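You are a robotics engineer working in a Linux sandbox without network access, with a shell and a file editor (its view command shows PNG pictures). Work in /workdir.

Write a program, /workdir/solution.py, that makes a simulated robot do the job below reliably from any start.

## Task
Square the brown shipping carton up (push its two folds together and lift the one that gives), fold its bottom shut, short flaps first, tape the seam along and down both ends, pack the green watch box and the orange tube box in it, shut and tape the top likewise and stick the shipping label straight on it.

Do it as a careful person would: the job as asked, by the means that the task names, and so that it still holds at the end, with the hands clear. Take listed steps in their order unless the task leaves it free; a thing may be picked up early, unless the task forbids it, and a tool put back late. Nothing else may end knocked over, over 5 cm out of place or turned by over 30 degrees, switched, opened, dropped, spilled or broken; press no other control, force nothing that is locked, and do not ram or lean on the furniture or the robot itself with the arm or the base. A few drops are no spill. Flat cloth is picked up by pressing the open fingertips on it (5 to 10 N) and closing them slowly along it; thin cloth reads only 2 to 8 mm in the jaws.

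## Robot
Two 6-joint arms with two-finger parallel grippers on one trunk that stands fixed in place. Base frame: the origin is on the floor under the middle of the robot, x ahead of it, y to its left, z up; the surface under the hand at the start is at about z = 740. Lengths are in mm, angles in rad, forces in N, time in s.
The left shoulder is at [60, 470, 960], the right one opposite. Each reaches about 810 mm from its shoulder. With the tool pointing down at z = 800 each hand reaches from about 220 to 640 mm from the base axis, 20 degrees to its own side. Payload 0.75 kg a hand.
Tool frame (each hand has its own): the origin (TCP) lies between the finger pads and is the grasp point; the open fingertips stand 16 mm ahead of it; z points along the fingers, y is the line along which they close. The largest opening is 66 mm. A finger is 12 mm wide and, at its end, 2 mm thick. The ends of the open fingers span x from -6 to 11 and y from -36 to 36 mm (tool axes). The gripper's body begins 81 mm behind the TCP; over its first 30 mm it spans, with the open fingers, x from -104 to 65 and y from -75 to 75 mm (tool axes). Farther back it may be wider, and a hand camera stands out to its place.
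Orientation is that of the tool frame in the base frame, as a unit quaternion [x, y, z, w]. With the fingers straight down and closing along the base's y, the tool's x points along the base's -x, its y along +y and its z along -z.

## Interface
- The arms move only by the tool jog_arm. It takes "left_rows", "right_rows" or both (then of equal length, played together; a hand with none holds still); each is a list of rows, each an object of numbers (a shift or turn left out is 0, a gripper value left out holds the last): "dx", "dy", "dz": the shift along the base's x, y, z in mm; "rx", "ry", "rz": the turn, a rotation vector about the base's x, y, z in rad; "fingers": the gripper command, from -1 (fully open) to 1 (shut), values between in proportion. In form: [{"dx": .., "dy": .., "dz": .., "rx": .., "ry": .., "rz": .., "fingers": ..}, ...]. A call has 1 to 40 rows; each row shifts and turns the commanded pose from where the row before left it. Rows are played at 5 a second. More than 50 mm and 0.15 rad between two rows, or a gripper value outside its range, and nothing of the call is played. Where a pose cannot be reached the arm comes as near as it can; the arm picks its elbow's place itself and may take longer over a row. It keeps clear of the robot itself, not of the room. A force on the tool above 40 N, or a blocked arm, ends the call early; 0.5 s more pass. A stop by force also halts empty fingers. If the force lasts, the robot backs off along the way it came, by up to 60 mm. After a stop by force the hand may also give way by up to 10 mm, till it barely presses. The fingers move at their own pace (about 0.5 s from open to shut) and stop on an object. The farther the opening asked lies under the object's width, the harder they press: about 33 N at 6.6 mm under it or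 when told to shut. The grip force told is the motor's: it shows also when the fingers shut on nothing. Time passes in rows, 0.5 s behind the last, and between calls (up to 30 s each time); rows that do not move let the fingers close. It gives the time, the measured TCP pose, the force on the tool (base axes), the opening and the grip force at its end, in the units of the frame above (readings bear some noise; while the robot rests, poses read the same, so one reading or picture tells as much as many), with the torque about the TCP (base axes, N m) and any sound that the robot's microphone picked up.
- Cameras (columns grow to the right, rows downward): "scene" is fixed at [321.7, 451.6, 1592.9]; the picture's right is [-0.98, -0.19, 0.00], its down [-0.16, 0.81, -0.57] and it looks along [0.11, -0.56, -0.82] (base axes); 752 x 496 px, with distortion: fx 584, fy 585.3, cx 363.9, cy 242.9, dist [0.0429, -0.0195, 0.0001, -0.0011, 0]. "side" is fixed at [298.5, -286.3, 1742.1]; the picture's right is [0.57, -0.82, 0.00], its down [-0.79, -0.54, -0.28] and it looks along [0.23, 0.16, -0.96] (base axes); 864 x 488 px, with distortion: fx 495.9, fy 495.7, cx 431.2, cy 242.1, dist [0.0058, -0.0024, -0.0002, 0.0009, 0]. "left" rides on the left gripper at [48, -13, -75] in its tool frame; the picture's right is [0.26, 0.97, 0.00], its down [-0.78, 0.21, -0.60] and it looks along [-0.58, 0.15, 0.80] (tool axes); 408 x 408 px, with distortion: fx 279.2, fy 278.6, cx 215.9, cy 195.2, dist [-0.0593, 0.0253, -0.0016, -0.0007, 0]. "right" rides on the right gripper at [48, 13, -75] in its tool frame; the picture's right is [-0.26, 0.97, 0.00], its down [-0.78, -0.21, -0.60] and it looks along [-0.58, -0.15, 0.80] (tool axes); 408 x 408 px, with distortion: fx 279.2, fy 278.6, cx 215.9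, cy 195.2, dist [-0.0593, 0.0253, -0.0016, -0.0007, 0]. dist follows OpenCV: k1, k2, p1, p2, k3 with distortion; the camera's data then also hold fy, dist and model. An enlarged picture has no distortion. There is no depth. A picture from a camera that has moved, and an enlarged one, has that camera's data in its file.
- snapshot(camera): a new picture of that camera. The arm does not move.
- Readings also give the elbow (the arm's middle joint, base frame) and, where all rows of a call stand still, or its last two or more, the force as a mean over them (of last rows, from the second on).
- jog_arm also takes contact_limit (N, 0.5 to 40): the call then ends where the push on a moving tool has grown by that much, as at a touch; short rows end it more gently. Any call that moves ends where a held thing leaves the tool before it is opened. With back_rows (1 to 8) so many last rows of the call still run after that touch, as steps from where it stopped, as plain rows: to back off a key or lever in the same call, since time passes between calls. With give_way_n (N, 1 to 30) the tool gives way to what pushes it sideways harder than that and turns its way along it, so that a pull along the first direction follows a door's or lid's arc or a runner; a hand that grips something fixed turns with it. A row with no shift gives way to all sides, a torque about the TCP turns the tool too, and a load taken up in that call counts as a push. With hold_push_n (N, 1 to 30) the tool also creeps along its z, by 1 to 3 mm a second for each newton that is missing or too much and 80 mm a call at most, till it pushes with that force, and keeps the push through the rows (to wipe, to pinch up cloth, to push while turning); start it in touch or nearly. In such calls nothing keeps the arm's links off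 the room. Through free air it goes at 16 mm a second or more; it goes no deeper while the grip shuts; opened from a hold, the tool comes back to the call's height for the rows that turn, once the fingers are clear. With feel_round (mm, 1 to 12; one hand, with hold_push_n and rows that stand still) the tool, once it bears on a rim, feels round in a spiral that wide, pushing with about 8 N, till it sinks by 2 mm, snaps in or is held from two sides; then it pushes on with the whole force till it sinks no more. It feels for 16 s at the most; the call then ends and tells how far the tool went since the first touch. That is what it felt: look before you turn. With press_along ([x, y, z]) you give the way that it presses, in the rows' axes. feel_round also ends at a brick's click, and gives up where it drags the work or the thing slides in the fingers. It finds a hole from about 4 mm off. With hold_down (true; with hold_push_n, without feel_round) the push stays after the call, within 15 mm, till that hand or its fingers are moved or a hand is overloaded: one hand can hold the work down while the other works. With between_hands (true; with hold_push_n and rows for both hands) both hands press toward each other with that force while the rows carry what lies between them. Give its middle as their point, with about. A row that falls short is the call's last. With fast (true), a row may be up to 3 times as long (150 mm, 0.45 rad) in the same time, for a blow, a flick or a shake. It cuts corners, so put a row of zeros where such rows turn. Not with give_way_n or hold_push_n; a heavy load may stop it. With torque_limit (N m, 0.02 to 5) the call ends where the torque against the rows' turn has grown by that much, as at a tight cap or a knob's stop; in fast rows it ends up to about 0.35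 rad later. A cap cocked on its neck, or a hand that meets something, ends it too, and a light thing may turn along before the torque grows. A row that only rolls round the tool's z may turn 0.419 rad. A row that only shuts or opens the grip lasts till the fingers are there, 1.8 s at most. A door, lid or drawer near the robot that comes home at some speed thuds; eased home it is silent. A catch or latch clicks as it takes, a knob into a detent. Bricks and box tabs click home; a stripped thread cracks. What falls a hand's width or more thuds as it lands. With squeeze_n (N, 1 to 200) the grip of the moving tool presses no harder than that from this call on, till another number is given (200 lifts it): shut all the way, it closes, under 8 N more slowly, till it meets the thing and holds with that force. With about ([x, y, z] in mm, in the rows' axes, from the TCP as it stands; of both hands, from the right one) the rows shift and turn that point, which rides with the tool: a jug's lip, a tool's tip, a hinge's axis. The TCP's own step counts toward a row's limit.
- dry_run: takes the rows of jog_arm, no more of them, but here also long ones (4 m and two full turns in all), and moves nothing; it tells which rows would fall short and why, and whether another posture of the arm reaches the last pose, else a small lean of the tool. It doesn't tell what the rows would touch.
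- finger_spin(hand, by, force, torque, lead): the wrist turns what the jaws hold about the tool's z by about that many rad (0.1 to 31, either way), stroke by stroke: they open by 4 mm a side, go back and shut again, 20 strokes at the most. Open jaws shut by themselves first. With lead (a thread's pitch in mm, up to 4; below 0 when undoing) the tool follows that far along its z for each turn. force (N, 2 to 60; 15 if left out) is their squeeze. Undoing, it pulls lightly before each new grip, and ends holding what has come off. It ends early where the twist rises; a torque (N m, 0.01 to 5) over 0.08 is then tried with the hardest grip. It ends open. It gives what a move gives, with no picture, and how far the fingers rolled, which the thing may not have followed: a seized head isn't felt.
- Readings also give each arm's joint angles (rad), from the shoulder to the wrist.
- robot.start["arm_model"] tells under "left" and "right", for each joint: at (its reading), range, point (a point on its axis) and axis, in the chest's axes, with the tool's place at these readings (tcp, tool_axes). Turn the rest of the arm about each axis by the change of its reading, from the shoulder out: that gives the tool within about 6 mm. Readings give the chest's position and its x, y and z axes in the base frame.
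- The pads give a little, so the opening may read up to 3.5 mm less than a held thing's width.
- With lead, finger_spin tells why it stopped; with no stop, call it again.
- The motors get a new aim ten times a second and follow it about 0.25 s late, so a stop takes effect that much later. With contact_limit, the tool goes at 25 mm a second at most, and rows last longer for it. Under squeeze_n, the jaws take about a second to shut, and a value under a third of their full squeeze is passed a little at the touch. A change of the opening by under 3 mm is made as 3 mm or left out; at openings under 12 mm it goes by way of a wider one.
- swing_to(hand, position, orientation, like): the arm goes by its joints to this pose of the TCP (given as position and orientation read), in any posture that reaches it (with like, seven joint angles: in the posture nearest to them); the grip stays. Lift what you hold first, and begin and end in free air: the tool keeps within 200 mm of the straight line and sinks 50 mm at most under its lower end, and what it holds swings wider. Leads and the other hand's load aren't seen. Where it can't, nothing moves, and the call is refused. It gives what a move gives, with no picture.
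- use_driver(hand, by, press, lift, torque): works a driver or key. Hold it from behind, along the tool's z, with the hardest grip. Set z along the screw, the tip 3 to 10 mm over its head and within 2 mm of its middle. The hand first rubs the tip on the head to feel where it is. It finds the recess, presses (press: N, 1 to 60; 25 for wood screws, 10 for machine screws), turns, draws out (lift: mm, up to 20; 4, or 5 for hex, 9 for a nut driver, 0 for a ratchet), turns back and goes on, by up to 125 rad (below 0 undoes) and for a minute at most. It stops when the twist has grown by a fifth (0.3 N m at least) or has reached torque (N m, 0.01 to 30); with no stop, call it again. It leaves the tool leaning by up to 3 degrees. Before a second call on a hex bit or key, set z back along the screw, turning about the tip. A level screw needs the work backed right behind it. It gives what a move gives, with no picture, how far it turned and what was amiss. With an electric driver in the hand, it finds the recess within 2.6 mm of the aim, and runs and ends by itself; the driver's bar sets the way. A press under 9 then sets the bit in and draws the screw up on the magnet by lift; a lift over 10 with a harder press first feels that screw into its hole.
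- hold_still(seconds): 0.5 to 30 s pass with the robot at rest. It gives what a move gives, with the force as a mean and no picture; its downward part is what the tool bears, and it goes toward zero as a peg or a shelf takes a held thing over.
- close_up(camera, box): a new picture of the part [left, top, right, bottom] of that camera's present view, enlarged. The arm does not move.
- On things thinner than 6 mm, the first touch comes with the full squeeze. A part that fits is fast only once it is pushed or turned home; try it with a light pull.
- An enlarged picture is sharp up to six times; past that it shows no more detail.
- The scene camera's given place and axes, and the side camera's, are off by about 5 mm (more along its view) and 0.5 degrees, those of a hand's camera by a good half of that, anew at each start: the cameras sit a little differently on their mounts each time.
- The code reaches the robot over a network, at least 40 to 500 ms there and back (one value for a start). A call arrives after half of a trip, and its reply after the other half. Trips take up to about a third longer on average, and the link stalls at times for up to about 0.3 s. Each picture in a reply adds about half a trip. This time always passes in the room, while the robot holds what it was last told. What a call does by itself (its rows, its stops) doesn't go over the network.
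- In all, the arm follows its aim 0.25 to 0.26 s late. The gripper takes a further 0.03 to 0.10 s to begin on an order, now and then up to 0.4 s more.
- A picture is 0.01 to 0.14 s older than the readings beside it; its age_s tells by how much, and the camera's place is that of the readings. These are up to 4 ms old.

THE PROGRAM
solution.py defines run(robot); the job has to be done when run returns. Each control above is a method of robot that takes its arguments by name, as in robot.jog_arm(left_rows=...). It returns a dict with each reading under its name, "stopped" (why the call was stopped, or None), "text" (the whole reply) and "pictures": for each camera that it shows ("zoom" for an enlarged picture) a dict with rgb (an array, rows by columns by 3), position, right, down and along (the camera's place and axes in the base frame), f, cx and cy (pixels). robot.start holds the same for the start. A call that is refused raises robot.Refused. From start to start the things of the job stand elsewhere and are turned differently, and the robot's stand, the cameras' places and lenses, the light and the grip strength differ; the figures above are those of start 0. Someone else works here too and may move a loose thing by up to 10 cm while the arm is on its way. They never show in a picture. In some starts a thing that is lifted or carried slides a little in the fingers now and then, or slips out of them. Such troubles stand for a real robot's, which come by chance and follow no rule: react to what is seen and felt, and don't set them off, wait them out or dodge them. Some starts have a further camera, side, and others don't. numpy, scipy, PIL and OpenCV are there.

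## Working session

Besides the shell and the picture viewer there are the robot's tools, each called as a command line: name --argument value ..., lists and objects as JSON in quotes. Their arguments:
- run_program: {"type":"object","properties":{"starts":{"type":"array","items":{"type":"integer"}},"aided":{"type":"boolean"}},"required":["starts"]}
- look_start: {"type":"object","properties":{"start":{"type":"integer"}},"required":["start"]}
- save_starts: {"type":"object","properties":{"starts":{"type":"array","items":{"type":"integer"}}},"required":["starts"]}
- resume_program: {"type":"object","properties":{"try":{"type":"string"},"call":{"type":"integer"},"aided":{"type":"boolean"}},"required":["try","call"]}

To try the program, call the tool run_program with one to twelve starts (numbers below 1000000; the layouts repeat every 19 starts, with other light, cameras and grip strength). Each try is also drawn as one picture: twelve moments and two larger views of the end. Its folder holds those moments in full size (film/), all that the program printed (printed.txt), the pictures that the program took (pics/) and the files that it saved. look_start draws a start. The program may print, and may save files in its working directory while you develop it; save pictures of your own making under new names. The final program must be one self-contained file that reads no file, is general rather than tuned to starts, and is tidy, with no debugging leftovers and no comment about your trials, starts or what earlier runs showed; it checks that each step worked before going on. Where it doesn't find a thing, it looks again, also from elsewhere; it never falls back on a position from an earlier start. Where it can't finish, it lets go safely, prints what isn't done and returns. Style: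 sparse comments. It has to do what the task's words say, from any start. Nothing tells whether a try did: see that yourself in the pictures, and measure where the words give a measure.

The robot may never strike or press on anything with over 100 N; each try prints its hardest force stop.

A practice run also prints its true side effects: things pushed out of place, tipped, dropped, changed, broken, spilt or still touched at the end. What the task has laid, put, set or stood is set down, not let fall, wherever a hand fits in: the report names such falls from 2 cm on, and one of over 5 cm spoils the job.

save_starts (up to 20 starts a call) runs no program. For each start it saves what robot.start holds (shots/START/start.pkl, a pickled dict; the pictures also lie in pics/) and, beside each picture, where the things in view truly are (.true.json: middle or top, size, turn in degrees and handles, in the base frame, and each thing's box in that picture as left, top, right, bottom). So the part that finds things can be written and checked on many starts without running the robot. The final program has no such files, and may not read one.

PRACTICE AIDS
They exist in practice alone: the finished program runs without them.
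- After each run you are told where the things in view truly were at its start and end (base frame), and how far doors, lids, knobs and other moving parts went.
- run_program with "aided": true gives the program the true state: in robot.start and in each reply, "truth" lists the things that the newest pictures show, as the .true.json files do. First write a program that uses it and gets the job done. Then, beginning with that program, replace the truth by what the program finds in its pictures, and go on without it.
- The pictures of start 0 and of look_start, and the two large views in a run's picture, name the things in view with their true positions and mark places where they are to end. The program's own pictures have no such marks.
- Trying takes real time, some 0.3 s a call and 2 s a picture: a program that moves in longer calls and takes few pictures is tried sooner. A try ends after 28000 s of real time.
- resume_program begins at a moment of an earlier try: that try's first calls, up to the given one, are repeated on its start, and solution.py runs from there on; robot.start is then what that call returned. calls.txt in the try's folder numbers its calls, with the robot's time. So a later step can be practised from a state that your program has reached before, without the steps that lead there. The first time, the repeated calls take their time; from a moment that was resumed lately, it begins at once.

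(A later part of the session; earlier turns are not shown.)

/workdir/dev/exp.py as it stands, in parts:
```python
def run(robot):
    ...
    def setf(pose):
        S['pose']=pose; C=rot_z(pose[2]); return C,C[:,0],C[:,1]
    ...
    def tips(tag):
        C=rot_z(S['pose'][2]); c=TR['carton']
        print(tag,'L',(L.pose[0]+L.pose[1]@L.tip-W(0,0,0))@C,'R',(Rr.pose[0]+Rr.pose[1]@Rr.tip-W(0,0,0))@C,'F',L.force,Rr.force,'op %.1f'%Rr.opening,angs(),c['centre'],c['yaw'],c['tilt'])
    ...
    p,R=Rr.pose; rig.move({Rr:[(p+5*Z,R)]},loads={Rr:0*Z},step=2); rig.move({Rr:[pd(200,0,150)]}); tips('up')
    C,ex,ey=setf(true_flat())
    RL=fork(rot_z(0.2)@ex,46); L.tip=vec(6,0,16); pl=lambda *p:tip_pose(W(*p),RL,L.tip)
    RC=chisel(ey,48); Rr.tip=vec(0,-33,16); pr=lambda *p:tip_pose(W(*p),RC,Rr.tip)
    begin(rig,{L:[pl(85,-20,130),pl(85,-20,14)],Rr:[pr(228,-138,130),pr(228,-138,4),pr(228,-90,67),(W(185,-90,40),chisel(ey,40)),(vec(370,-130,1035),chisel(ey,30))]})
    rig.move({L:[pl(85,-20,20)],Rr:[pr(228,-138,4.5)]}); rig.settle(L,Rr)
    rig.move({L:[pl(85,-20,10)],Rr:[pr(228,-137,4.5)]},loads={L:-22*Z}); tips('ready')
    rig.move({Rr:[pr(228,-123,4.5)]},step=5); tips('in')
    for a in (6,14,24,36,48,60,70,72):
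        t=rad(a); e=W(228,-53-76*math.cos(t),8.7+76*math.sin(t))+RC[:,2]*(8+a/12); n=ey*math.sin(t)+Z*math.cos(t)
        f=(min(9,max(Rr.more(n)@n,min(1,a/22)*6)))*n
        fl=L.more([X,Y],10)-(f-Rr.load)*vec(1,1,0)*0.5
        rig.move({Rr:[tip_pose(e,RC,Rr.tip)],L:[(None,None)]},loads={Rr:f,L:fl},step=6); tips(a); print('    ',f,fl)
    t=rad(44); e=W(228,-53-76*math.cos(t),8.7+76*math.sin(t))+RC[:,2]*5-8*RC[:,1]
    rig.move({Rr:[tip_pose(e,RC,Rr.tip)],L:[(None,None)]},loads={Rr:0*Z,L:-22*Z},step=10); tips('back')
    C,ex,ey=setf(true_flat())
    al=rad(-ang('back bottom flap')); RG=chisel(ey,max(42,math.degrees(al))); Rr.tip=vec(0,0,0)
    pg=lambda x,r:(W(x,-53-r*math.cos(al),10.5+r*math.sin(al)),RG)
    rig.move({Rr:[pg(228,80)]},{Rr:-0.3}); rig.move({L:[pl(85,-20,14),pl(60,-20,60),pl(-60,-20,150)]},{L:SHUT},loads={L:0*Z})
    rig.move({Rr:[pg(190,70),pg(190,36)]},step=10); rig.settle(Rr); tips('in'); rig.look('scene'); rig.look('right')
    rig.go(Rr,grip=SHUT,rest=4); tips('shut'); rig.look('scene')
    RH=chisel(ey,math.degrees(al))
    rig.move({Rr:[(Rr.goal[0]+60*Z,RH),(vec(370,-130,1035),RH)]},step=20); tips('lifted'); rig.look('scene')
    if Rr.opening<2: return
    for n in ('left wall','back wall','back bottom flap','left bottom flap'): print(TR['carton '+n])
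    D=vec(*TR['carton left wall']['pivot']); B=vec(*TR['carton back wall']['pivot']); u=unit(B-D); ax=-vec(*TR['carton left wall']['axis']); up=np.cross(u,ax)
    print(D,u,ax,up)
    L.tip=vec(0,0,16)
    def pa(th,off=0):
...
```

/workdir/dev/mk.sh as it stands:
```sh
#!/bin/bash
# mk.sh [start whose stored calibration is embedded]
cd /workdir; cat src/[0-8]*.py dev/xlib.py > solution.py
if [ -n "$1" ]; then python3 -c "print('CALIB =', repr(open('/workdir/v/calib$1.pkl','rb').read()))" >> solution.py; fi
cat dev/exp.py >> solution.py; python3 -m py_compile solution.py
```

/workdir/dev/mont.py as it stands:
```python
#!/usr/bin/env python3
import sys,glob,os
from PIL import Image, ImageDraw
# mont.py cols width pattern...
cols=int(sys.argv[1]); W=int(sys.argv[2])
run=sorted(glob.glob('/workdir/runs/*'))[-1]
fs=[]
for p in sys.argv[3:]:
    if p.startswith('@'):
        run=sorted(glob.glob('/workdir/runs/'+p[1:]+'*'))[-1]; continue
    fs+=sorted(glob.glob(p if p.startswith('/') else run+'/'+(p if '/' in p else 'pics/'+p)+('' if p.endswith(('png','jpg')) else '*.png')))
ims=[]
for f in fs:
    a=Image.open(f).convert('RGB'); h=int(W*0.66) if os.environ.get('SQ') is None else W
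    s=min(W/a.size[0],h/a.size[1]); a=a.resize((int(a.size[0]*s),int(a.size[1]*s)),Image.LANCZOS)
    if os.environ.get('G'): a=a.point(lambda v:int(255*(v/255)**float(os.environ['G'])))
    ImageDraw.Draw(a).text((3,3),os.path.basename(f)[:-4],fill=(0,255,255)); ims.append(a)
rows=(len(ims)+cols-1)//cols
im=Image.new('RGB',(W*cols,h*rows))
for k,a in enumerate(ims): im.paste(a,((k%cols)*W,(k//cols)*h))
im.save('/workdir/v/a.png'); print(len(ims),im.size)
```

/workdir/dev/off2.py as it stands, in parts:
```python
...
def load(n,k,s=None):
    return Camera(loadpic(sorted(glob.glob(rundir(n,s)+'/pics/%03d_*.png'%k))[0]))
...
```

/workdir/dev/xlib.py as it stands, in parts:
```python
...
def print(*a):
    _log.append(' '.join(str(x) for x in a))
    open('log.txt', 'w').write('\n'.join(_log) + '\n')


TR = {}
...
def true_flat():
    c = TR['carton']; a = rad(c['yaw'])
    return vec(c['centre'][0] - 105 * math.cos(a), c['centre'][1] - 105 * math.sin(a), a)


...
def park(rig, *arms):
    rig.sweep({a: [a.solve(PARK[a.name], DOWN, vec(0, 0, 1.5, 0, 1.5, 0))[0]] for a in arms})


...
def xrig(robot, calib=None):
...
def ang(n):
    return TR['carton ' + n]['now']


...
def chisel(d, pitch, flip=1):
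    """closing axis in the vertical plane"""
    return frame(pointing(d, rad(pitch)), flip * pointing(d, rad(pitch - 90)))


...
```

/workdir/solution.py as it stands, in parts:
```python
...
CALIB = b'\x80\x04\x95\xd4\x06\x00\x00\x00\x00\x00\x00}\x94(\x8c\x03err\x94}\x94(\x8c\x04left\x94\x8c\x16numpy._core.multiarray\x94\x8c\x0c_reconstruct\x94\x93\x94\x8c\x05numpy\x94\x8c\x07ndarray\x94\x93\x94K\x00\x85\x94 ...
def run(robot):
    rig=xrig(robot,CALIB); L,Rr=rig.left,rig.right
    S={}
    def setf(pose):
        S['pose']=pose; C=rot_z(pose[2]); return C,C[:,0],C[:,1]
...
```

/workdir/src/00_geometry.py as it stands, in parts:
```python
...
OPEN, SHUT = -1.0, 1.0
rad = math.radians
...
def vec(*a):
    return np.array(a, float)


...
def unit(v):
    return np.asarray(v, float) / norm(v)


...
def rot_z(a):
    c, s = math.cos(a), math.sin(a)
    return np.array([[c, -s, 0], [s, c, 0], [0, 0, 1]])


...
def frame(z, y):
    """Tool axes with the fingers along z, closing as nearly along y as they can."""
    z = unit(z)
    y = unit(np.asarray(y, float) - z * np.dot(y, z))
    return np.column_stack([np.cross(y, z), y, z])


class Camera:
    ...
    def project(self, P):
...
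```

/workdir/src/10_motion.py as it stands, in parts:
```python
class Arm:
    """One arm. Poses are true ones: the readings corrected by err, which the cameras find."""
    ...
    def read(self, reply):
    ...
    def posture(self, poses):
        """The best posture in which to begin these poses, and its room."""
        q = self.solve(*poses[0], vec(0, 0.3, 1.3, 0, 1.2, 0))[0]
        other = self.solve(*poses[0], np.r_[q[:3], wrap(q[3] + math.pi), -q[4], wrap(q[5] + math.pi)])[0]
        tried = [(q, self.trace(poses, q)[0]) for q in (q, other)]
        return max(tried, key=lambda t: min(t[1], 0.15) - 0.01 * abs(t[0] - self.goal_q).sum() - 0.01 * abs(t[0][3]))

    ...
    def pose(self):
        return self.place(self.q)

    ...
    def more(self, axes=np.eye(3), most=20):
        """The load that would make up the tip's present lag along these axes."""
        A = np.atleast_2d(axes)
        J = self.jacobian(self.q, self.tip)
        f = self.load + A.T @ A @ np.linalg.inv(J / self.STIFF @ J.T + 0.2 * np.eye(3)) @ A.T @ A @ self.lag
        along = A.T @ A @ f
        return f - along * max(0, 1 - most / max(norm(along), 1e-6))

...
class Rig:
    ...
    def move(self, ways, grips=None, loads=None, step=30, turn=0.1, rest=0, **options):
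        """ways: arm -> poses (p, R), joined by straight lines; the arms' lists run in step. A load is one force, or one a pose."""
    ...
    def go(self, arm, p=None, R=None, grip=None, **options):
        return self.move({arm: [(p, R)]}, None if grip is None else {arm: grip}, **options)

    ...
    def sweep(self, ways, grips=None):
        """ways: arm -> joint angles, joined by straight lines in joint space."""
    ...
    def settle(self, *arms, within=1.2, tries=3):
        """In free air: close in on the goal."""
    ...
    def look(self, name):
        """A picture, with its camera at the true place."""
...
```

```bash
cd /workdir; dev/lg; dev/mont.py 4 480 '0[1-9]*scene' '0[1-9]*right'
```

```text
press L [-194.9  -29.4  242. ] R [170.1   0.4  12.9] F [ 1.3 -0.6  1. ] [-1.9 -1.1  1.7] op 65.9 lw=2 [430.0, -148.0, 742.0] -90.0 0
drag L [-194.9  -29.5  241.7] R [156.   39.3  12.4] F [ 0.3 -0.4  1.4] [-6.8 -3.7  8.6] op 65.9 lw=2 [460.0, -136.0, 742.0] -87.0 0
up L [-195.   -29.6  241. ] R [199.2   2.4 148.6] F [-0.1  0.   0.5] [ 3.3  4.  -1.3] op 65.9 lw=2 [460.0, -136.0, 742.0] -87.0 0
posture left [ 0.9  0.9  0.9  0.5  0.7 -0.7] room 0.10
posture right [ 0.9 -0.1  2.4  2.  -0.6  0.2] room 0.21
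ready L [ 84.4 -22.9  11.3] R [ 225.7 -135.8    5.6] F [-6.7  9.  15.6] [ 0.   0.1 -0.9] op 65.9 lw=2 [460.0, -136.0, 742.0] -87.0 0
in L [ 84.5 -22.8  11.3] R [ 229.8 -125.5    1.9] F [-4.9  7.7 16.8] [-2.9 -2.7  2.1] op 65.9 lw=2 [460.0, -136.0, 742.0] -87.0 0
6 L [ 85.9 -21.6  11.2] R [ 230.7 -123.5    9.4] F [-6.6 10.  18.6] [-1.   0.2 -4.7] op 65.9 bbf=-3 lw=2 [461.0, -137.0, 742.0] -86.0 0
     [0.6 0.  6.1] [  2.1  -3.2 -22. ]
14 L [ 86.4 -20.6  11.4] R [ 231.8 -120.8   17.8] F [-4.3  6.6 18.3] [-1.9 -1.1 -6.3] op 65.9 bbf=-10 lw=2 [462.0, -138.0, 742.0] -86.0 0
     [1.9 0.1 7.7] [  1.7  -3.2 -22. ]
24 L [ 86.9 -19.8  11.4] R [ 233.3 -116.4   28.7] F [-1.7  3.9 16.5] [-5.8 -1.9 -8. ] op 65.9 bbf=-18 lw=2 [464.0, -138.0, 742.0] -86.0 0
     [3.7 0.2 8.2] [ -0.1  -1.4 -22. ]
36 L [ 86.4 -18.3  11.4] R [ 234.3 -107.8   41.4] F [ 3.2 -0.1 16.6] [-6.  -2.9 -6.4] op 65.9 bbf=-28 lw=2 [465.0, -138.0, 742.0] -85.0 0
     [5.3 0.3 7.3] [ -3.    2.1 -22. ]
48 L [ 85.5 -17.4  11.2] R [234.  -95.8  53.2] F [ 4.5 -3.  17.2] [-5.5 -1.7 -4. ] op 65.9 bbf=-40 lw=2 [467.0, -137.0, 742.0] -84.0 0
     [6.7 0.4 6. ] [ -6.2   5.9 -22. ]
60 L [ 85.3 -17.5  11.1] R [232.2 -80.7  63.4] F [ 4.8 -2.  16.8] [-5.7 -0.8 -4.1] op 65.9 bbf=-55 lw=2 [467.0, -137.0, 742.0] -84.0 0
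     [7.8 0.4 4.5] [ -7.4   7.2 -22. ]
70 L [ 84.9 -17.6  11.2] R [231.4 -68.8  69.3] F [ 4.5 -3.5 16.9] [-8.  -2.8  1.3] op 65.9 bbf=-66 lw=2 [467.0, -137.0, 742.0] -84.0 0
     [7.3 0.4 2.7] [ -6.7   7.2 -22. ]
72 L [ 84.9 -17.6  11.2] R [230.9 -66.3  69.5] F [ 0.1  1.  18.2] [-7.1 -3.8  2.8] op 65.9 bbf=-68 lw=2 [467.0, -137.0, 742.0] -84.0 0
     [6.7 0.4 2.2] [ -6.4   7.4 -22. ]
back L [ 85.1 -17.7  11.2] R [ 226.6 -109.1   51.9] F [ 0.4  1.4 17.8] [ 1.4  1.2 -2. ] op 65.9 bbf=-33 lw=2 [467.0, -137.0, 742.0] -84.0 0
in L [-58.6 -18.9 147.5] R [182.4 -81.2  37.4] F [ 2.7 -3.  -2. ] [-4.9  3.9 36.1] op 39.2 fbf=1 lw=2 [548.0, -154.0, 746.0] -112.0 2
shut L [-58.7 -19.1 147.8] R [188.9 -87.1  22.5] F [ 2.2 -2.2 -1.1] [-1.   6.  21.5] op 0.0 fbf=1 lw=2 rbf=1 [556.0, -161.0, 744.0] -113.0 1
lifted L [-59.  -19.  148.1] R [ 89.8 -95.  290.9] F [ 2.5 -2.2 -1. ] [ 0.5 -0.8 -2.7] op 0.0 bbf=-10 lw=7 rbf=1 [536.0, -64.0, 981.0] -112.0 5
4 (1920, 316)
```

```bash
cd /workdir; ls runs/024_start0/film; tail -22 runs/024_start0/calls.txt | cut -c1-150; dev/mont.py 4 480 'film/0[7-9]*' 'film/1*' '0[1-9]*scene' '0[1-9]*right'
```

```text
00_0s.png
01_5s.png
02_11s.png
03_17s.png
04_23s.png
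05_29s.png
06_35s.png
07_41s.png
08_44s.png
09_46s.png
10_50s.png
11_50s.png
16 24.0 s jog_arm
17 24.9 s jog_arm
18 26.0 s jog_arm
19 27.2 s jog_arm
20 28.5 s jog_arm
21 29.8 s jog_arm
22 31.1 s jog_arm
23 32.5 s jog_arm
24 33.4 s jog_arm
25 35.1 s jog_arm
26 36.2 s jog_arm
27 38.5 s jog_arm
28 40.7 s jog_arm
29 41.7 s jog_arm
30 42.6 s jog_arm
31 43.5 s jog_arm
32 43.7 s snapshot
33 44.0 s snapshot
34 45.9 s jog_arm
35 46.1 s snapshot
36 49.9 s jog_arm
37 50.1 s snapshot
9 (1920, 948)
```

View /workdir/v/a.png

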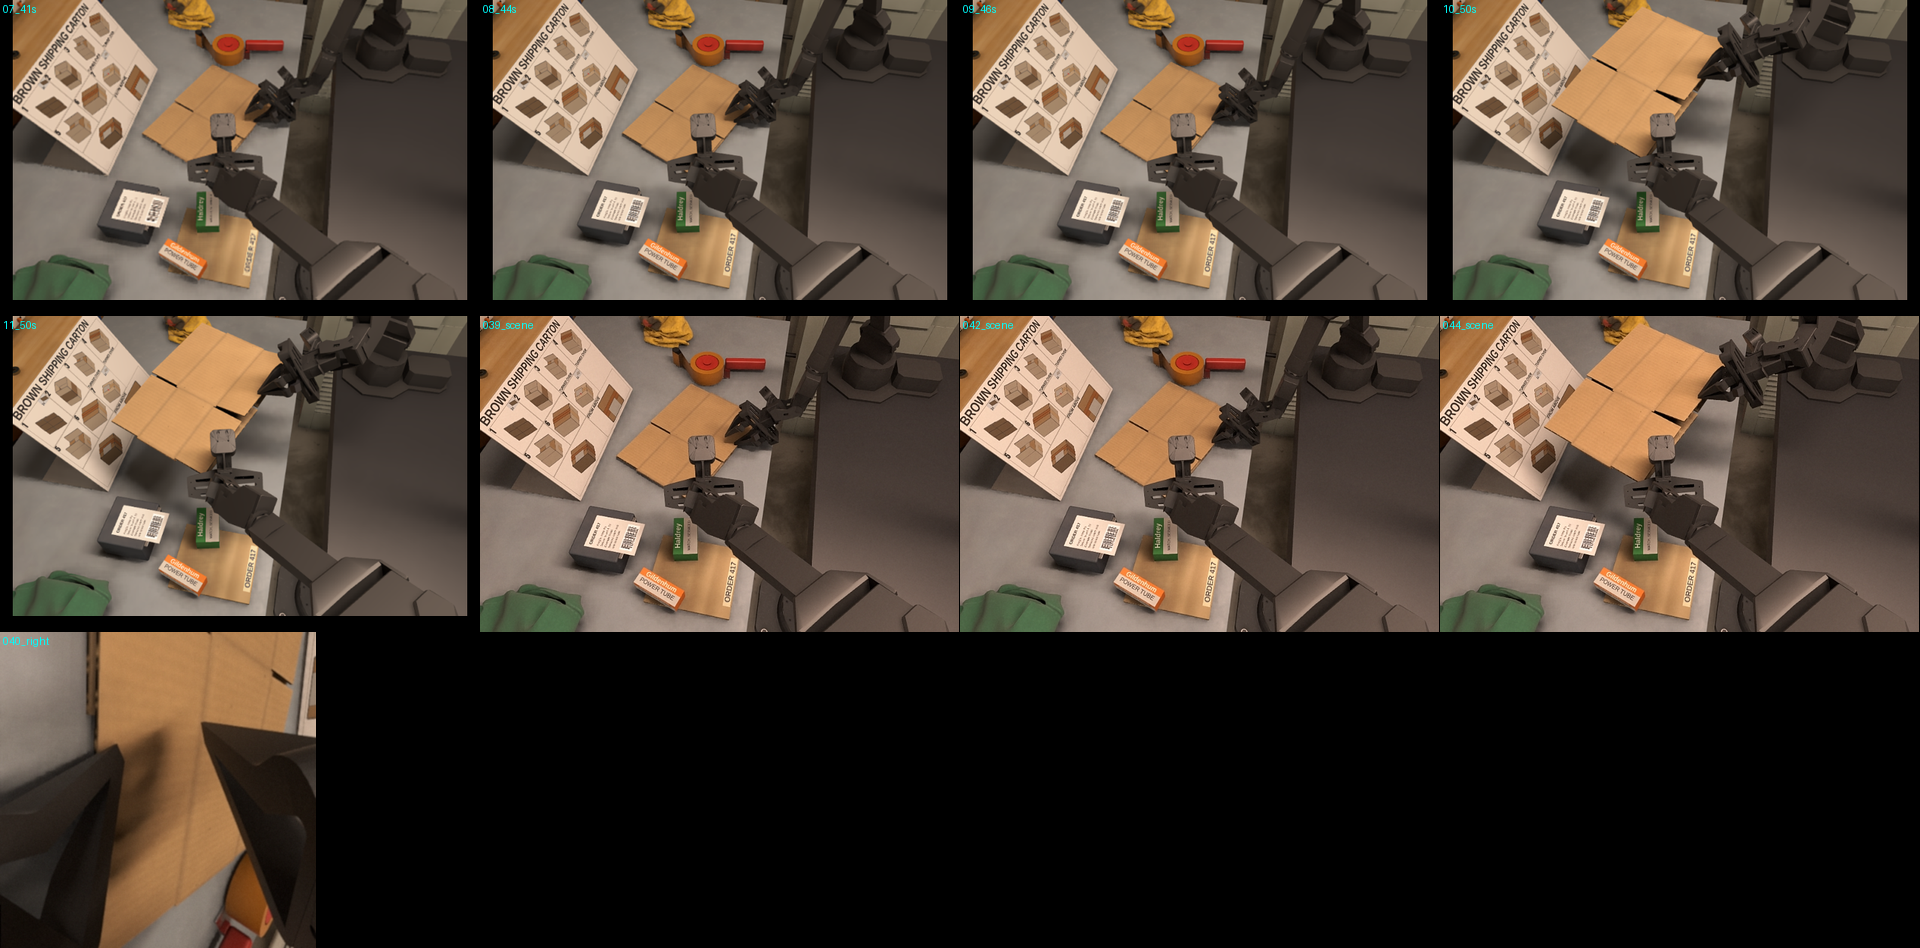

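```bash
cd /workdir
python3 - <<'E'
p='dev/exp.py'; s=open(p).read()
s=s.replace("(6,14,24,36,48,60,70,72)","(6,14,24,36,48,60,72,84,90)")
a=s.index("    t=rad(44); e=W("); b=s.index("    rig.go(Rr,grip=SHUT")
s=s[:a]+'''    rig.move({Rr:[pr(228,-90,58),pr(228,-130,75)],L:[(None,None)]},loads={Rr:0*Z,L:-15*Z},step=12); tips('back')
    rig.move({L:[(L.pose[0]+4*Z,None),pl(60,-20,60),pl(-60,-20,150)]},loads={L:0*Z}); tips('left off')
    C,ex,ey=setf(true_flat())
    al=rad(-ang('back bottom flap')); RG=chisel(ey,max(42,math.degrees(al))); Rr.tip=vec(0,0,0)
    pg=lambda x,r:(W(x,-53-r*math.cos(al),10.5+r*math.sin(al)),RG)
    rig.move({Rr:[pg(190,105)],L:[(None,None)]},{Rr:-0.2,L:SHUT}); rig.settle(Rr); tips('before'); rig.look('right')
    rig.move({Rr:[pg(190,40)]},step=10); tips('in'); rig.look('scene'); rig.look('right')
'''+s[b:]
open(p,'w').write(s)
E
dev/mk.sh 0
```

```text
(no output)
```

run_program --starts '[0]' --aided true

```text
start 0: the program ran to its end; ended at 75 s after 52 calls; force stops 0; side effects: post carton back bottom is still touched; picture: runs/025_start0/film.png
truly, at the start (base frame, mm): brown shipping carton middle [430.0, -148.0, 742.0], turned -90.0 degrees; green watch box middle [455.0, 100.0, 770.0], turned -77.0 degrees; brown shipping carton inside top [383.0, -148.0, 818.0], turned -90.0 degrees; orange tube box middle [483.0, 223.0, 768.0], turned 162.0 degrees; shipping label middle [604.0, 140.0, 815.0], turned -90.0 degrees; brown shipping carton left bottom flap middle [343.0, -118.0, 748.0], turned to 0.0 degrees (shut 90.0, open 0.0); brown shipping carton front bottom flap middle [339.0, -148.0, 742.0], turned to 0.0 degrees (shut 90.0, open 0.0); brown shipping carton left wall middle [430.0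, -118.0, 748.0], turned to 2.0 degrees (shut 90.0, open 0.0); brown shipping carton back bottom flap middle [340.0, -298.0, 751.0], turned to 0.0 degrees (shut 90.0, open 0.0); order board middle [420.0, 170.0, 744.0], turned -90.0 degrees; brown shipping carton back wall middle [431.0, -298.0, 751.0], turned to 178.0 degrees (shut 90.0, open 0.0); brown shipping carton left top flap middle [517.0, -117.0, 748.0], turned to 0.0 degrees (shut 90.0, open 0.0); brown shipping carton front top flap middle [522.0, -147.0, 742.0], turned to 0.0 degrees (shut 90.0, open 0.0); brown shipping carton back top flap middle [523.0, -297.0, 751.0], turned to 0.0 degrees (shut 90.0, open 0.0)
truly, at the end (base frame, mm): brown shipping carton middle [417.0, -168.0, 852.0], turned -89.0 degrees; green watch box middle [455.0, 100.0, 770.0], turned -77.0 degrees; brown shipping carton inside top [388.0, -162.0, 937.0], turned -89.0 degrees; orange tube box middle [483.0, 223.0, 768.0], turned 162.0 degrees; shipping label middle [604.0, 140.0, 815.0], turned -90.0 degrees; brown shipping carton back bottom flap middle [370.0, -192.0, 1038.0], turned to -32.7 degrees (shut 90.0, open 0.0); brown shipping carton left bottom flap middle [346.0, -74.0, 936.0], turned to 0.2 degrees (shut 90.0, open 0.0); brown shipping carton left wall middle [432.0, -74.0, 918.0], turned to 75.3 degrees (shut 90.0, open 0.0); brown shipping carton back wall middle [449.0, -193.0, 1000.0], turned to 104.7 degrees (shut 90.0, open 0.0); brown shipping carton left top flap middle [517.0, -74.0, 899.0], turned to 0.0 degrees (shut 90.0, open 0.0); brown shipping carton front bottom flap middle [328.0, -168.0, 871.0], turned to 0.1 degrees (shut 90.0, open 0.0); brown shipping carton right bottom flap middle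 [350.0, -287.0, 952.0], turned to 0.0 degrees (shut 90.0, open 0.0); brown shipping carton back top flap middle [539.0, -193.0, 981.0], turned to 0.0 degrees (shut 90.0, open 0.0); brown shipping carton right wall middle [435.0, -287.0, 934.0], turned to 75.3 degrees (shut 90.0, open 0.0); brown shipping carton front top flap middle [507.0, -168.0, 833.0], turned to 0.0 degrees (shut 90.0, open 0.0); order board middle [420.0, 170.0, 744.0], turned -90.0 degrees
truly, parts that move: brown shipping carton left bottom flap turns from 90 (shut) to 0 (open) degrees: 0 at the start, 0 to 0.3 on the way, 0.2 at the end; brown shipping carton front bottom flap turns from 90 (shut) to 0 (open) degrees: 0 at the start, 0 to 0.1 on the way, 0.1 at the end; brown shipping carton left wall turns from 90 (shut) to 0 (open) degrees: 2 at the start, 2 to 121.9 on the way, 75.3 at the end; brown shipping carton back bottom flap turns from 90 (shut) to 0 (open) degrees: 0 at the start, -90.8 to 0 on the way, -32.7 at the end; brown shipping carton back wall turns from 90 (shut) to 0 (open) degrees: 178 at the start, 58.1 to 178 on the way, 104.7 at the end; brown shipping carton left top flap turns from 90 (shut) to 0 (open) degrees: 0 at the start, 0 to 0 on the way, 0 at the end; brown shipping carton front top flap turns from 90 (shut) to 0 (open) degrees: 0 at the start, 0 to 0 on the way, 0 at the end; brown shipping carton back top flap turns from 90 (shut) to 0 (open) degrees: 0 at the start, 0 to 0 on the way, 0 at the end
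```

```bash
cd /workdir; dev/lg | tail -n +18; dev/mont.py 4 480 '0[1-9]*scene' '0[1-9]*right'
```

```text
60 L [ 83.6 -15.8  11.2] R [229.7 -82.2  62.7] F [ 2.9  2.1 19.4] [-6.7 -0.6 -3.2] op 65.9 bbf=-54 lw=2 [465.0, -136.0, 742.0] -84.0 0
     [7.3 0.4 4.2] [ -7.7   6.8 -22. ]
72 L [ 83.2 -16.   10.9] R [229.6 -66.2  70.6] F [ 5.6 -1.2 19.1] [-7.7 -1.4  1.6] op 65.9 bbf=-69 lw=2 [465.0, -136.0, 742.0] -84.0 0
     [8.5 0.4 2.8] [ -8.1   6.5 -22. ]
84 L [ 83.4 -16.   10.9] R [228.9 -49.9  73. ] F [ 2.3  2.2 19.1] [-7.7 -2.   2.4] op 65.9 bbf=-84 lw=2 [465.0, -136.0, 742.0] -84.0 0
     [7.3 0.4 0.8] [ -7.4   6.  -22. ]
90 L [ 83.4 -16.   10.9] R [228.4 -42.8  72.8] F [ 2.7  1.2 20.9] [-6.7 -2.   3.8] op 65.9 bbf=-91 lw=2 [465.0, -136.0, 742.0] -84.0 0
     [6.  0.3 0. ] [ -7.2   6.2 -22. ]
back L [ 85.1 -15.   11.2] R [ 228.3 -127.9   72.5] F [ 1.3  1.3 14.6] [ 2.5  2.  -2.7] op 65.9 bbf=-44 lw=2 [466.0, -137.0, 742.0] -84.0 0
left off L [-60.6 -16.1 148.6] R [ 228.7 -128.6   72.7] F [ 3.6 -3.9 -2.2] [ 2.7  2.4 -2.8] op 65.9 bbf=-44 lw=2 [462.0, -131.0, 742.0] -84.0 0
before L [-58.1 -12.1 148.6] R [ 189.8 -127.    84.3] F [ 1.8 -1.5 -1.2] [ 0.1  1.7 -3.4] op 40.0 bbf=-44 lw=2 [462.0, -131.0, 742.0] -84.0 0
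in L [-58.4 -12.4 148.8] R [190.8 -83.2  36.7] F [ 2.5 -3.  -0.9] [-2.6 -2.5  2.3] op 40.0 bbf=-44 lw=2 [462.0, -131.0, 742.0] -84.0 0
shut L [-58.5 -12.5 149.2] R [190.5 -81.5  37.1] F [ 1.7 -1.7 -1.3] [-2.7 -2.4  2.9] op 2.2 bbf=-44 lw=2 [462.0, -131.0, 742.0] -84.0 0
lifted L [-59.1 -11.5 149.7] R [ 97.3 -90.1 289.4] F [ 0.8 -0.8 -0.8] [-0.8 -4.  -3.7] op 2.2 bbf=-30 lw=32 [423.0, -80.0, 901.0] -88.0 17
{'name': 'brown shipping carton left wall', 'centre': [433.0, -33.0, 940.0], 'moves': 'turns', 'axis': [-0.96, -0.01, 0.27], 'pivot': [446.0, -92.0, 983.0], 'now': 32.8, 'shut_open': [90.0, 0.0]}
{'name': 'brown shipping carton back wall', 'centre': [451.0, -196.0, 996.0], 'moves': 'turns', 'axis': [-0.96, -0.01, 0.27], 'pivot': [454.0, -301.0, 1004.0], 'now': 147.2, 'shut_open': [90.0, 0.0]}
{'name': 'brown shipping carton back bottom flap', 'centre': [373.0, -195.0, 1037.0], 'handles': [[353.0, -228.0, 1062.0]], 'moves': 'turns', 'axis': [0.04, -0.99, 0.1], 'pivot': [399.0, -197.0, 1010.0], 'now': -29.5, 'shut_open': [90.0, 0.0]}
{'name': 'brown shipping carton left bottom flap', 'centre': [349.0, -33.0, 963.0], 'handles': [[325.0, -53.0, 986.0]], 'moves': 'turns', 'axis': [0.18, -0.78, 0.6], 'pivot': [386.0, -33.0, 953.0], 'now': 0.2, 'shut_open': [90.0, 0.0]}
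[446. -92. 983.] [ 0.  -1.   0.1] [ 1.   0.  -0.3] [0.3 0.1 1. ]
posture left [ 0.7  0.4  1.3 -2.5 -1.1  0.5] room 0.20
th 0 L [-65.7 -44.2 247.2] R [ 93.  -92.  292.9] F [ 1.3 -1.2  2.5] [-0.7 -0.6 -1.3] op 2.2 bbf=-30 lw=22 [429.0, -60.0, 927.0] -89.0 16
     [445.0, -88.0, 987.0] [450.0, -298.0, 1004.0]
th 10 L [-61.6 -53.6 225.3] R [ 92.9 -91.9 293.1] F [ 0.8 -0.8  1.4] [-0.7 -1.8 -1. ] op 2.2 bbf=-30 lw=22 [429.0, -60.0, 928.0] -89.0 16
     [445.0, -88.0, 987.0] [451.0, -297.0, 1004.0]
th 20 L [-53.2 -63.9 200.9] R [ 92.7 -91.9 293.1] F [0.8 0.7 2.1] [-1.  -2.4 -1.3] op 2.2 bbf=-30 lw=26 [425.0, -65.0, 918.0] -88.0 16
     [445.0, -87.0, 987.0] [452.0, -296.0, 1006.0]
th 35 L [-36.1 -74.6 176.6] R [ 92.5 -92.1 293. ] F [1.1 0.  2.5] [-0.4 -2.2 -2.1] op 2.6 bbf=-30 lw=40 [417.0, -88.0, 891.0] -87.0 17
     [444.0, -87.0, 985.0] [455.0, -296.0, 1008.0]
th 50 L [-11.9 -83.3 154.9] R [ 92.6 -92.  292.9] F [0.4 2.1 3.5] [ 0.  -1.9 -2.5] op 2.6 bbf=-30 lw=55 [411.0, -120.0, 868.0] -87.0 17
     [444.0, -87.0, 985.0] [455.0, -296.0, 1008.0]
th 70 L [ 25.3 -95.4 132.8] R [ 93.8 -91.2 292.8] F [-2.4  4.7  2.3] [-0.4 -3.  -1.3] op 2.6 bbf=-30 lw=74 [409.0, -168.0, 852.0] -87.0 17
     [445.0, -89.0, 985.0] [455.0, -297.0, 1008.0]
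th 90 L [ 68.6 -96.9 132.9] R [ 94.4 -90.5 292.6] F [-3.7  5.3  2.6] [-0.4 -3.3 -1.1] op 2.2 bbf=-30 lw=92 [411.0, -218.0, 852.0] -87.0 17
     [446.0, -89.0, 985.0] [455.0, -298.0, 1008.0]
th 105 L [100.4 -95.1 139.9] R [ 94.8 -90.1 292.6] F [-3.8  6.4  3.3] [ 0.4 -3.7 -0.7] op 2.2 bbf=-31 lw=107 [418.0, -255.0, 863.0] -88.0 16
     [447.0, -90.0, 986.0] [456.0, -299.0, 1009.0]
th 120 L [129.4 -91.8 155.4] R [ 95.2 -89.7 292.9] F [-2.9  7.   2.1] [-0.2 -2.7 -0.8] op 2.2 bbf=-32 lw=122 [425.0, -288.0, 882.0] -88.0 15
     [448.0, -90.0, 988.0] [456.0, -299.0, 1010.0]
released L [-15.5 -77.9 139.7] R [ 93.3 -91.3 293. ] F [ 4.2 -3.1 -2.6] [-0.3 -0.8 -1.1] op 2.2 bbf=-33 lw=75 [418.0, -168.0, 852.0] -89.0 13
8 (1920, 632)
```

View /workdir/v/a.png

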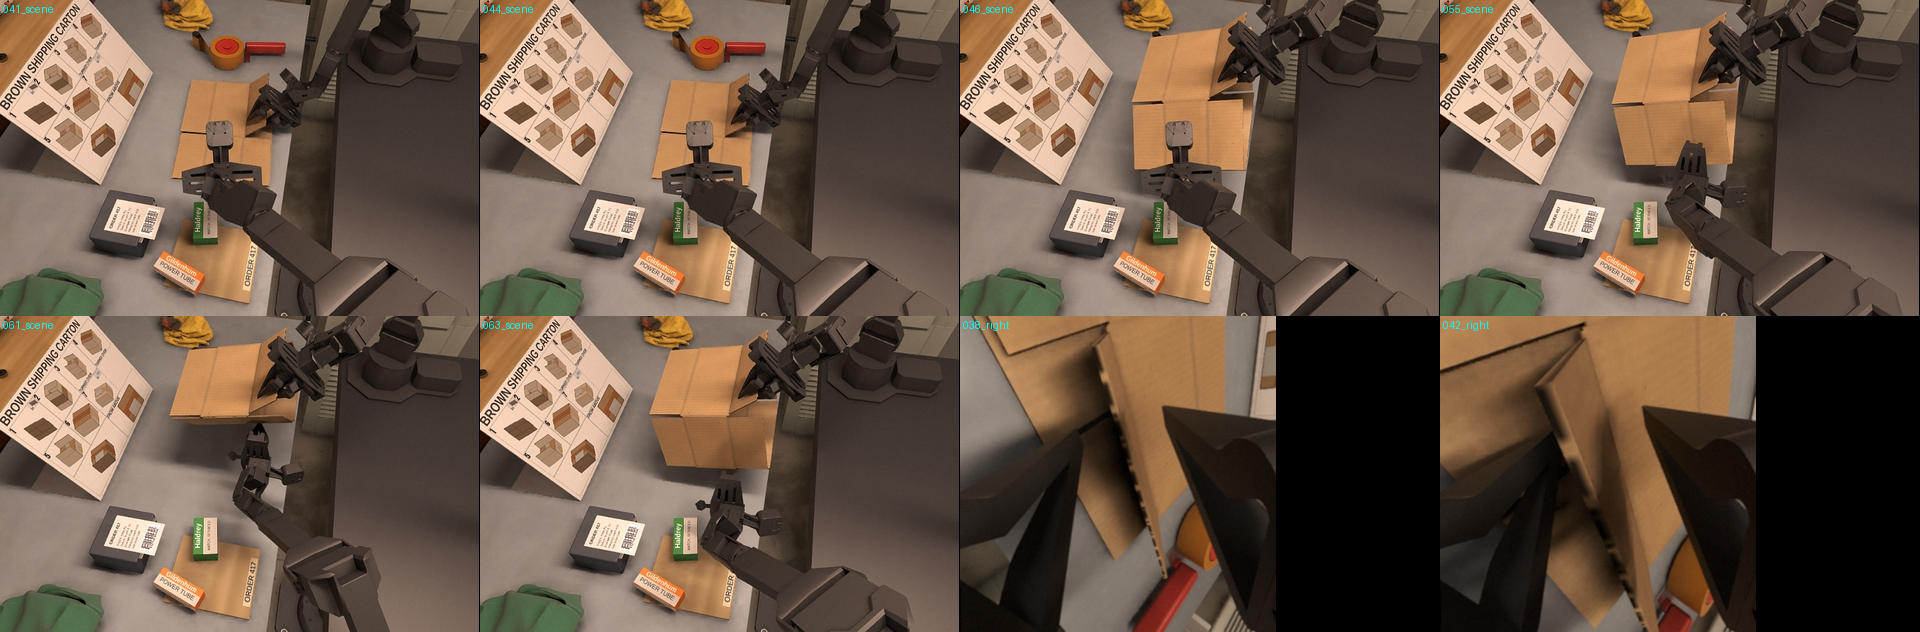

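```bash
cd /workdir
cp dev/exp.py dev/exp_025.py
cat > dev/exp.py <<'E'
def run(robot):
    rig=xrig(robot,CALIB); L,Rr=rig.left,rig.right
    G=rot_z(rad(10)); g=lambda *p:vec(495,-510,769)+G@vec(*p)
    park(rig,L)
    def view(target,along,d,down):
        C=frame(along,down); R=C@Rr.mount[1].T; p=target-d*unit(unit(along)-0.22*C[:,1])-R@Rr.mount[0]
        q,room=Rr.posture([(p,R)]); print(p,q,room); rig.sweep({Rr:[q]},{Rr:OPEN}); rig.look('right'); return p,R
    def zoom(P,s):
        cam=rig.look('right'); u,v=cam.project(P); robot.close_up(camera='right',box=[int(u-s),int(v-s),int(u+s),int(v+s)])
    view(g(120,-25,0),vec(0,0,-1),230,vec(-1,0,0)); zoom(g(120,-25,0),70)
    view(g(0,0,0),vec(0,0,-1),300,vec(0,1,0))
    view(g(120,-40,0),vec(0,0.7,-0.7),230,vec(0,0,-1)); zoom(g(120,-25,0),70)
    view(g(120,-20,0),vec(0.2,-0.7,-0.7),230,vec(0,0,-1)); zoom(g(120,-25,0),70)
    print(TR['red tape gun'])
E
dev/mk.sh 0; python3 dev/sim.py 0 2>&1 | tail -3; python3 -c "
import json
for t in json.load(open('/workdir/shots/0/pics/000_side.true.json'))['things']:
  if 'gun' in t['name'] or 'tape' in t['name']: print(t)"; ls v
```

```text
    cam=rig.look('right'); u,v=cam.project(P); robot.close_up(camera='right',box=[int(u-s),int(v-s),int(u+s),int(v+s)])
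                                               ^^^^^^^^^^^^^^
AttributeError: 'Robot' object has no attribute 'close_up'
a.png
b.png
cal_fit.pkl
calib0.pkl
m0.png
m1.png
m2.png
m3.png
```

run_program --starts '[0]' --aided true

```text
start 0: the program ran to its end; ended at 29 s after 16 calls; force stops 1, the hardest at 45 N; side effects: none; picture: runs/026_start0/film.png
truly, at the start (base frame, mm): brown shipping carton middle [430.0, -148.0, 742.0], turned -90.0 degrees; green watch box middle [455.0, 100.0, 770.0], turned -77.0 degrees; brown shipping carton inside top [383.0, -148.0, 818.0], turned -90.0 degrees; orange tube box middle [483.0, 223.0, 768.0], turned 162.0 degrees; shipping label middle [604.0, 140.0, 815.0], turned -90.0 degrees; brown shipping carton left bottom flap middle [343.0, -118.0, 748.0], turned to 0.0 degrees (shut 90.0, open 0.0); brown shipping carton front bottom flap middle [339.0, -148.0, 742.0], turned to 0.0 degrees (shut 90.0, open 0.0); brown shipping carton left wall middle [430.0, -118.0, 748.0], turned to 2.0 degrees (shut 90.0, open 0.0); brown shipping carton back bottom flap middle [340.0, -298.0, 751.0], turned to 0.0 degrees (shut 90.0, open 0.0); order board middle [420.0, 170.0, 744.0], turned -90.0 degrees; brown shipping carton back wall middle [431.0, -298.0, 751.0], turned to 178.0 degrees (shut 90.0, open 0.0); brown shipping carton left top flap middle [517.0, -117.0, 748.0], turned to 0.0 degrees (shut 90.0, open 0.0); brown shipping carton front top flap middle [522.0, -147.0, 742.0], turned to 0.0 degrees (shut 90.0, open 0.0); brown shipping carton back top flap middle [523.0, -297.0, 751.0], turned to 0.0 degrees (shut 90.0, open 0.0)
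truly, at the end (base frame, mm): brown shipping carton middle [430.0, -148.0, 742.0], turned -90.0 degrees; green watch box middle [455.0, 100.0, 770.0], turned -77.0 degrees; brown shipping carton inside top [383.0, -148.0, 818.0], turned -90.0 degrees; orange tube box middle [483.0, 223.0, 768.0], turned 162.0 degrees; shipping label middle [604.0, 140.0, 815.0], turned -90.0 degrees; red tape gun middle [495.0, -510.0, 769.0], turned 10.0 degrees; brown shipping carton right top flap middle [519.0, -327.0, 744.0], turned to -0.0 degrees (shut 90.0, open 0.0); brown shipping carton back top flap middle [523.0, -297.0, 751.0], turned to 0.0 degrees (shut 90.0, open 0.0); brown shipping carton right wall middle [431.0, -328.0, 744.0], turned to 2.0 degrees (shut 90.0, open 0.0); brown shipping carton back wall middle [431.0, -298.0, 751.0], turned to 178.0 degrees (shut 90.0, open 0.0); yellow t-shirt middle [734.0, -700.0, 775.0], its own corners (two of the hem, then the upper outer ends) [[653.0, -695.0, 742.0], [729.0, -677.0, 741.0], [750.0, -798.0, 741.0], [673.0, -627.0, 743.0]], the middle of its top edge [826.0, -753.0, 742.0], 17% lying open; brown shipping carton back bottom flap middle [340.0, -298.0, 751.0], turned to 0.0 degrees (shut 90.0, open 0.0); brown shipping carton front top flap middle [522.0, -147.0, 742.0], turned to 0.0 degrees (shut 90.0, open 0.0); brown shipping carton left top flap middle [517.0, -117.0, 748.0], turned to 0.0 degrees (shut 90.0, open 0.0); brown shipping carton left wall middle [430.0, -118.0, 748.0], turned to 2.0 degrees (shut 90.0, open 0.0); order board middle [420.0, 170.0, 744.0], turned -90.0 degrees
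truly, parts that move: brown shipping carton left bottom flap turns from 90 (shut) to 0 (open) degrees: 0 at the start, 0 to 0 on the way, 0 at the end; brown shipping carton front bottom flap turns from 90 (shut) to 0 (open) degrees: 0 at the start, 0 to 0 on the way, 0 at the end; brown shipping carton left wall turns from 90 (shut) to 0 (open) degrees: 2 at the start, 2 to 2 on the way, 2 at the end; brown shipping carton back bottom flap turns from 90 (shut) to 0 (open) degrees: 0 at the start, 0 to 0 on the way, 0 at the end; brown shipping carton back wall turns from 90 (shut) to 0 (open) degrees: 178 at the start, 178 to 178 on the way, 178 at the end; brown shipping carton left top flap turns from 90 (shut) to 0 (open) degrees: 0 at the start, 0 to 0 on the way, 0 at the end; brown shipping carton front top flap turns from 90 (shut) to 0 (open) degrees: 0 at the start, 0 to 0 on the way, 0 at the end; brown shipping carton back top flap turns from 90 (shut) to 0 (open) degrees: 0 at the start, 0 to 0 on the way, 0 at the end
```

```bash
cd /workdir; dev/lg; ls runs/026*/pics | grep png; SQ=1 G=0.7 dev/mont.py 2 700 '*zoom' '00[4-6]_right'
```

```text
[ 572.2 -513.7  904.6] [-0.1  0.3  1.9  0.2  0.3  2.6] 0.1057598426814037
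[ 495.1 -449.6  972.9] [ 0.3  0.4  1.5 -0.6  1.5 -1.5] 0.6626788757369724
[ 620.1 -656.5  832.8] [-0.6  1.5  0.2  1.3  2.1  1. ] -1.1527621667353287
  NOTE right hand out of reach, approached as far as the arm can: row 26 (row 26: joint 2 at its end (1 is at the shoulder); short by 6.0 mm and 0.052 rad)
[ 581.2 -384.6  830.3] [ 0.5  1.1  1.  -1.3  1.7 -1.2] 0.06215239410763873
  NOTE stops so far: 1, the hardest at 45 N / stopped in row 9 (right hand): the force on the tool passed its limit at 45 N (the readings are from after the stop); the commanded pose is now the measured one
{'name': 'red tape gun', 'centre': [495.0, -510.0, 769.0], 'size': [307.0, 125.0, 58.0], 'yaw': 10.0, 'tilt': 0, 'foot_top_z': [740.0, 798.0], 'handles': [[406.0, -543.0, 769.0]]}
000_left.png
000_right.png
000_scene.png
000_side.png
004_right.png
005_right.png
006_zoom.png
010_right.png
013_right.png
014_right.png
015_zoom.png
017_right.png
018_right.png
019_zoom.png
5 (1400, 2100)
```

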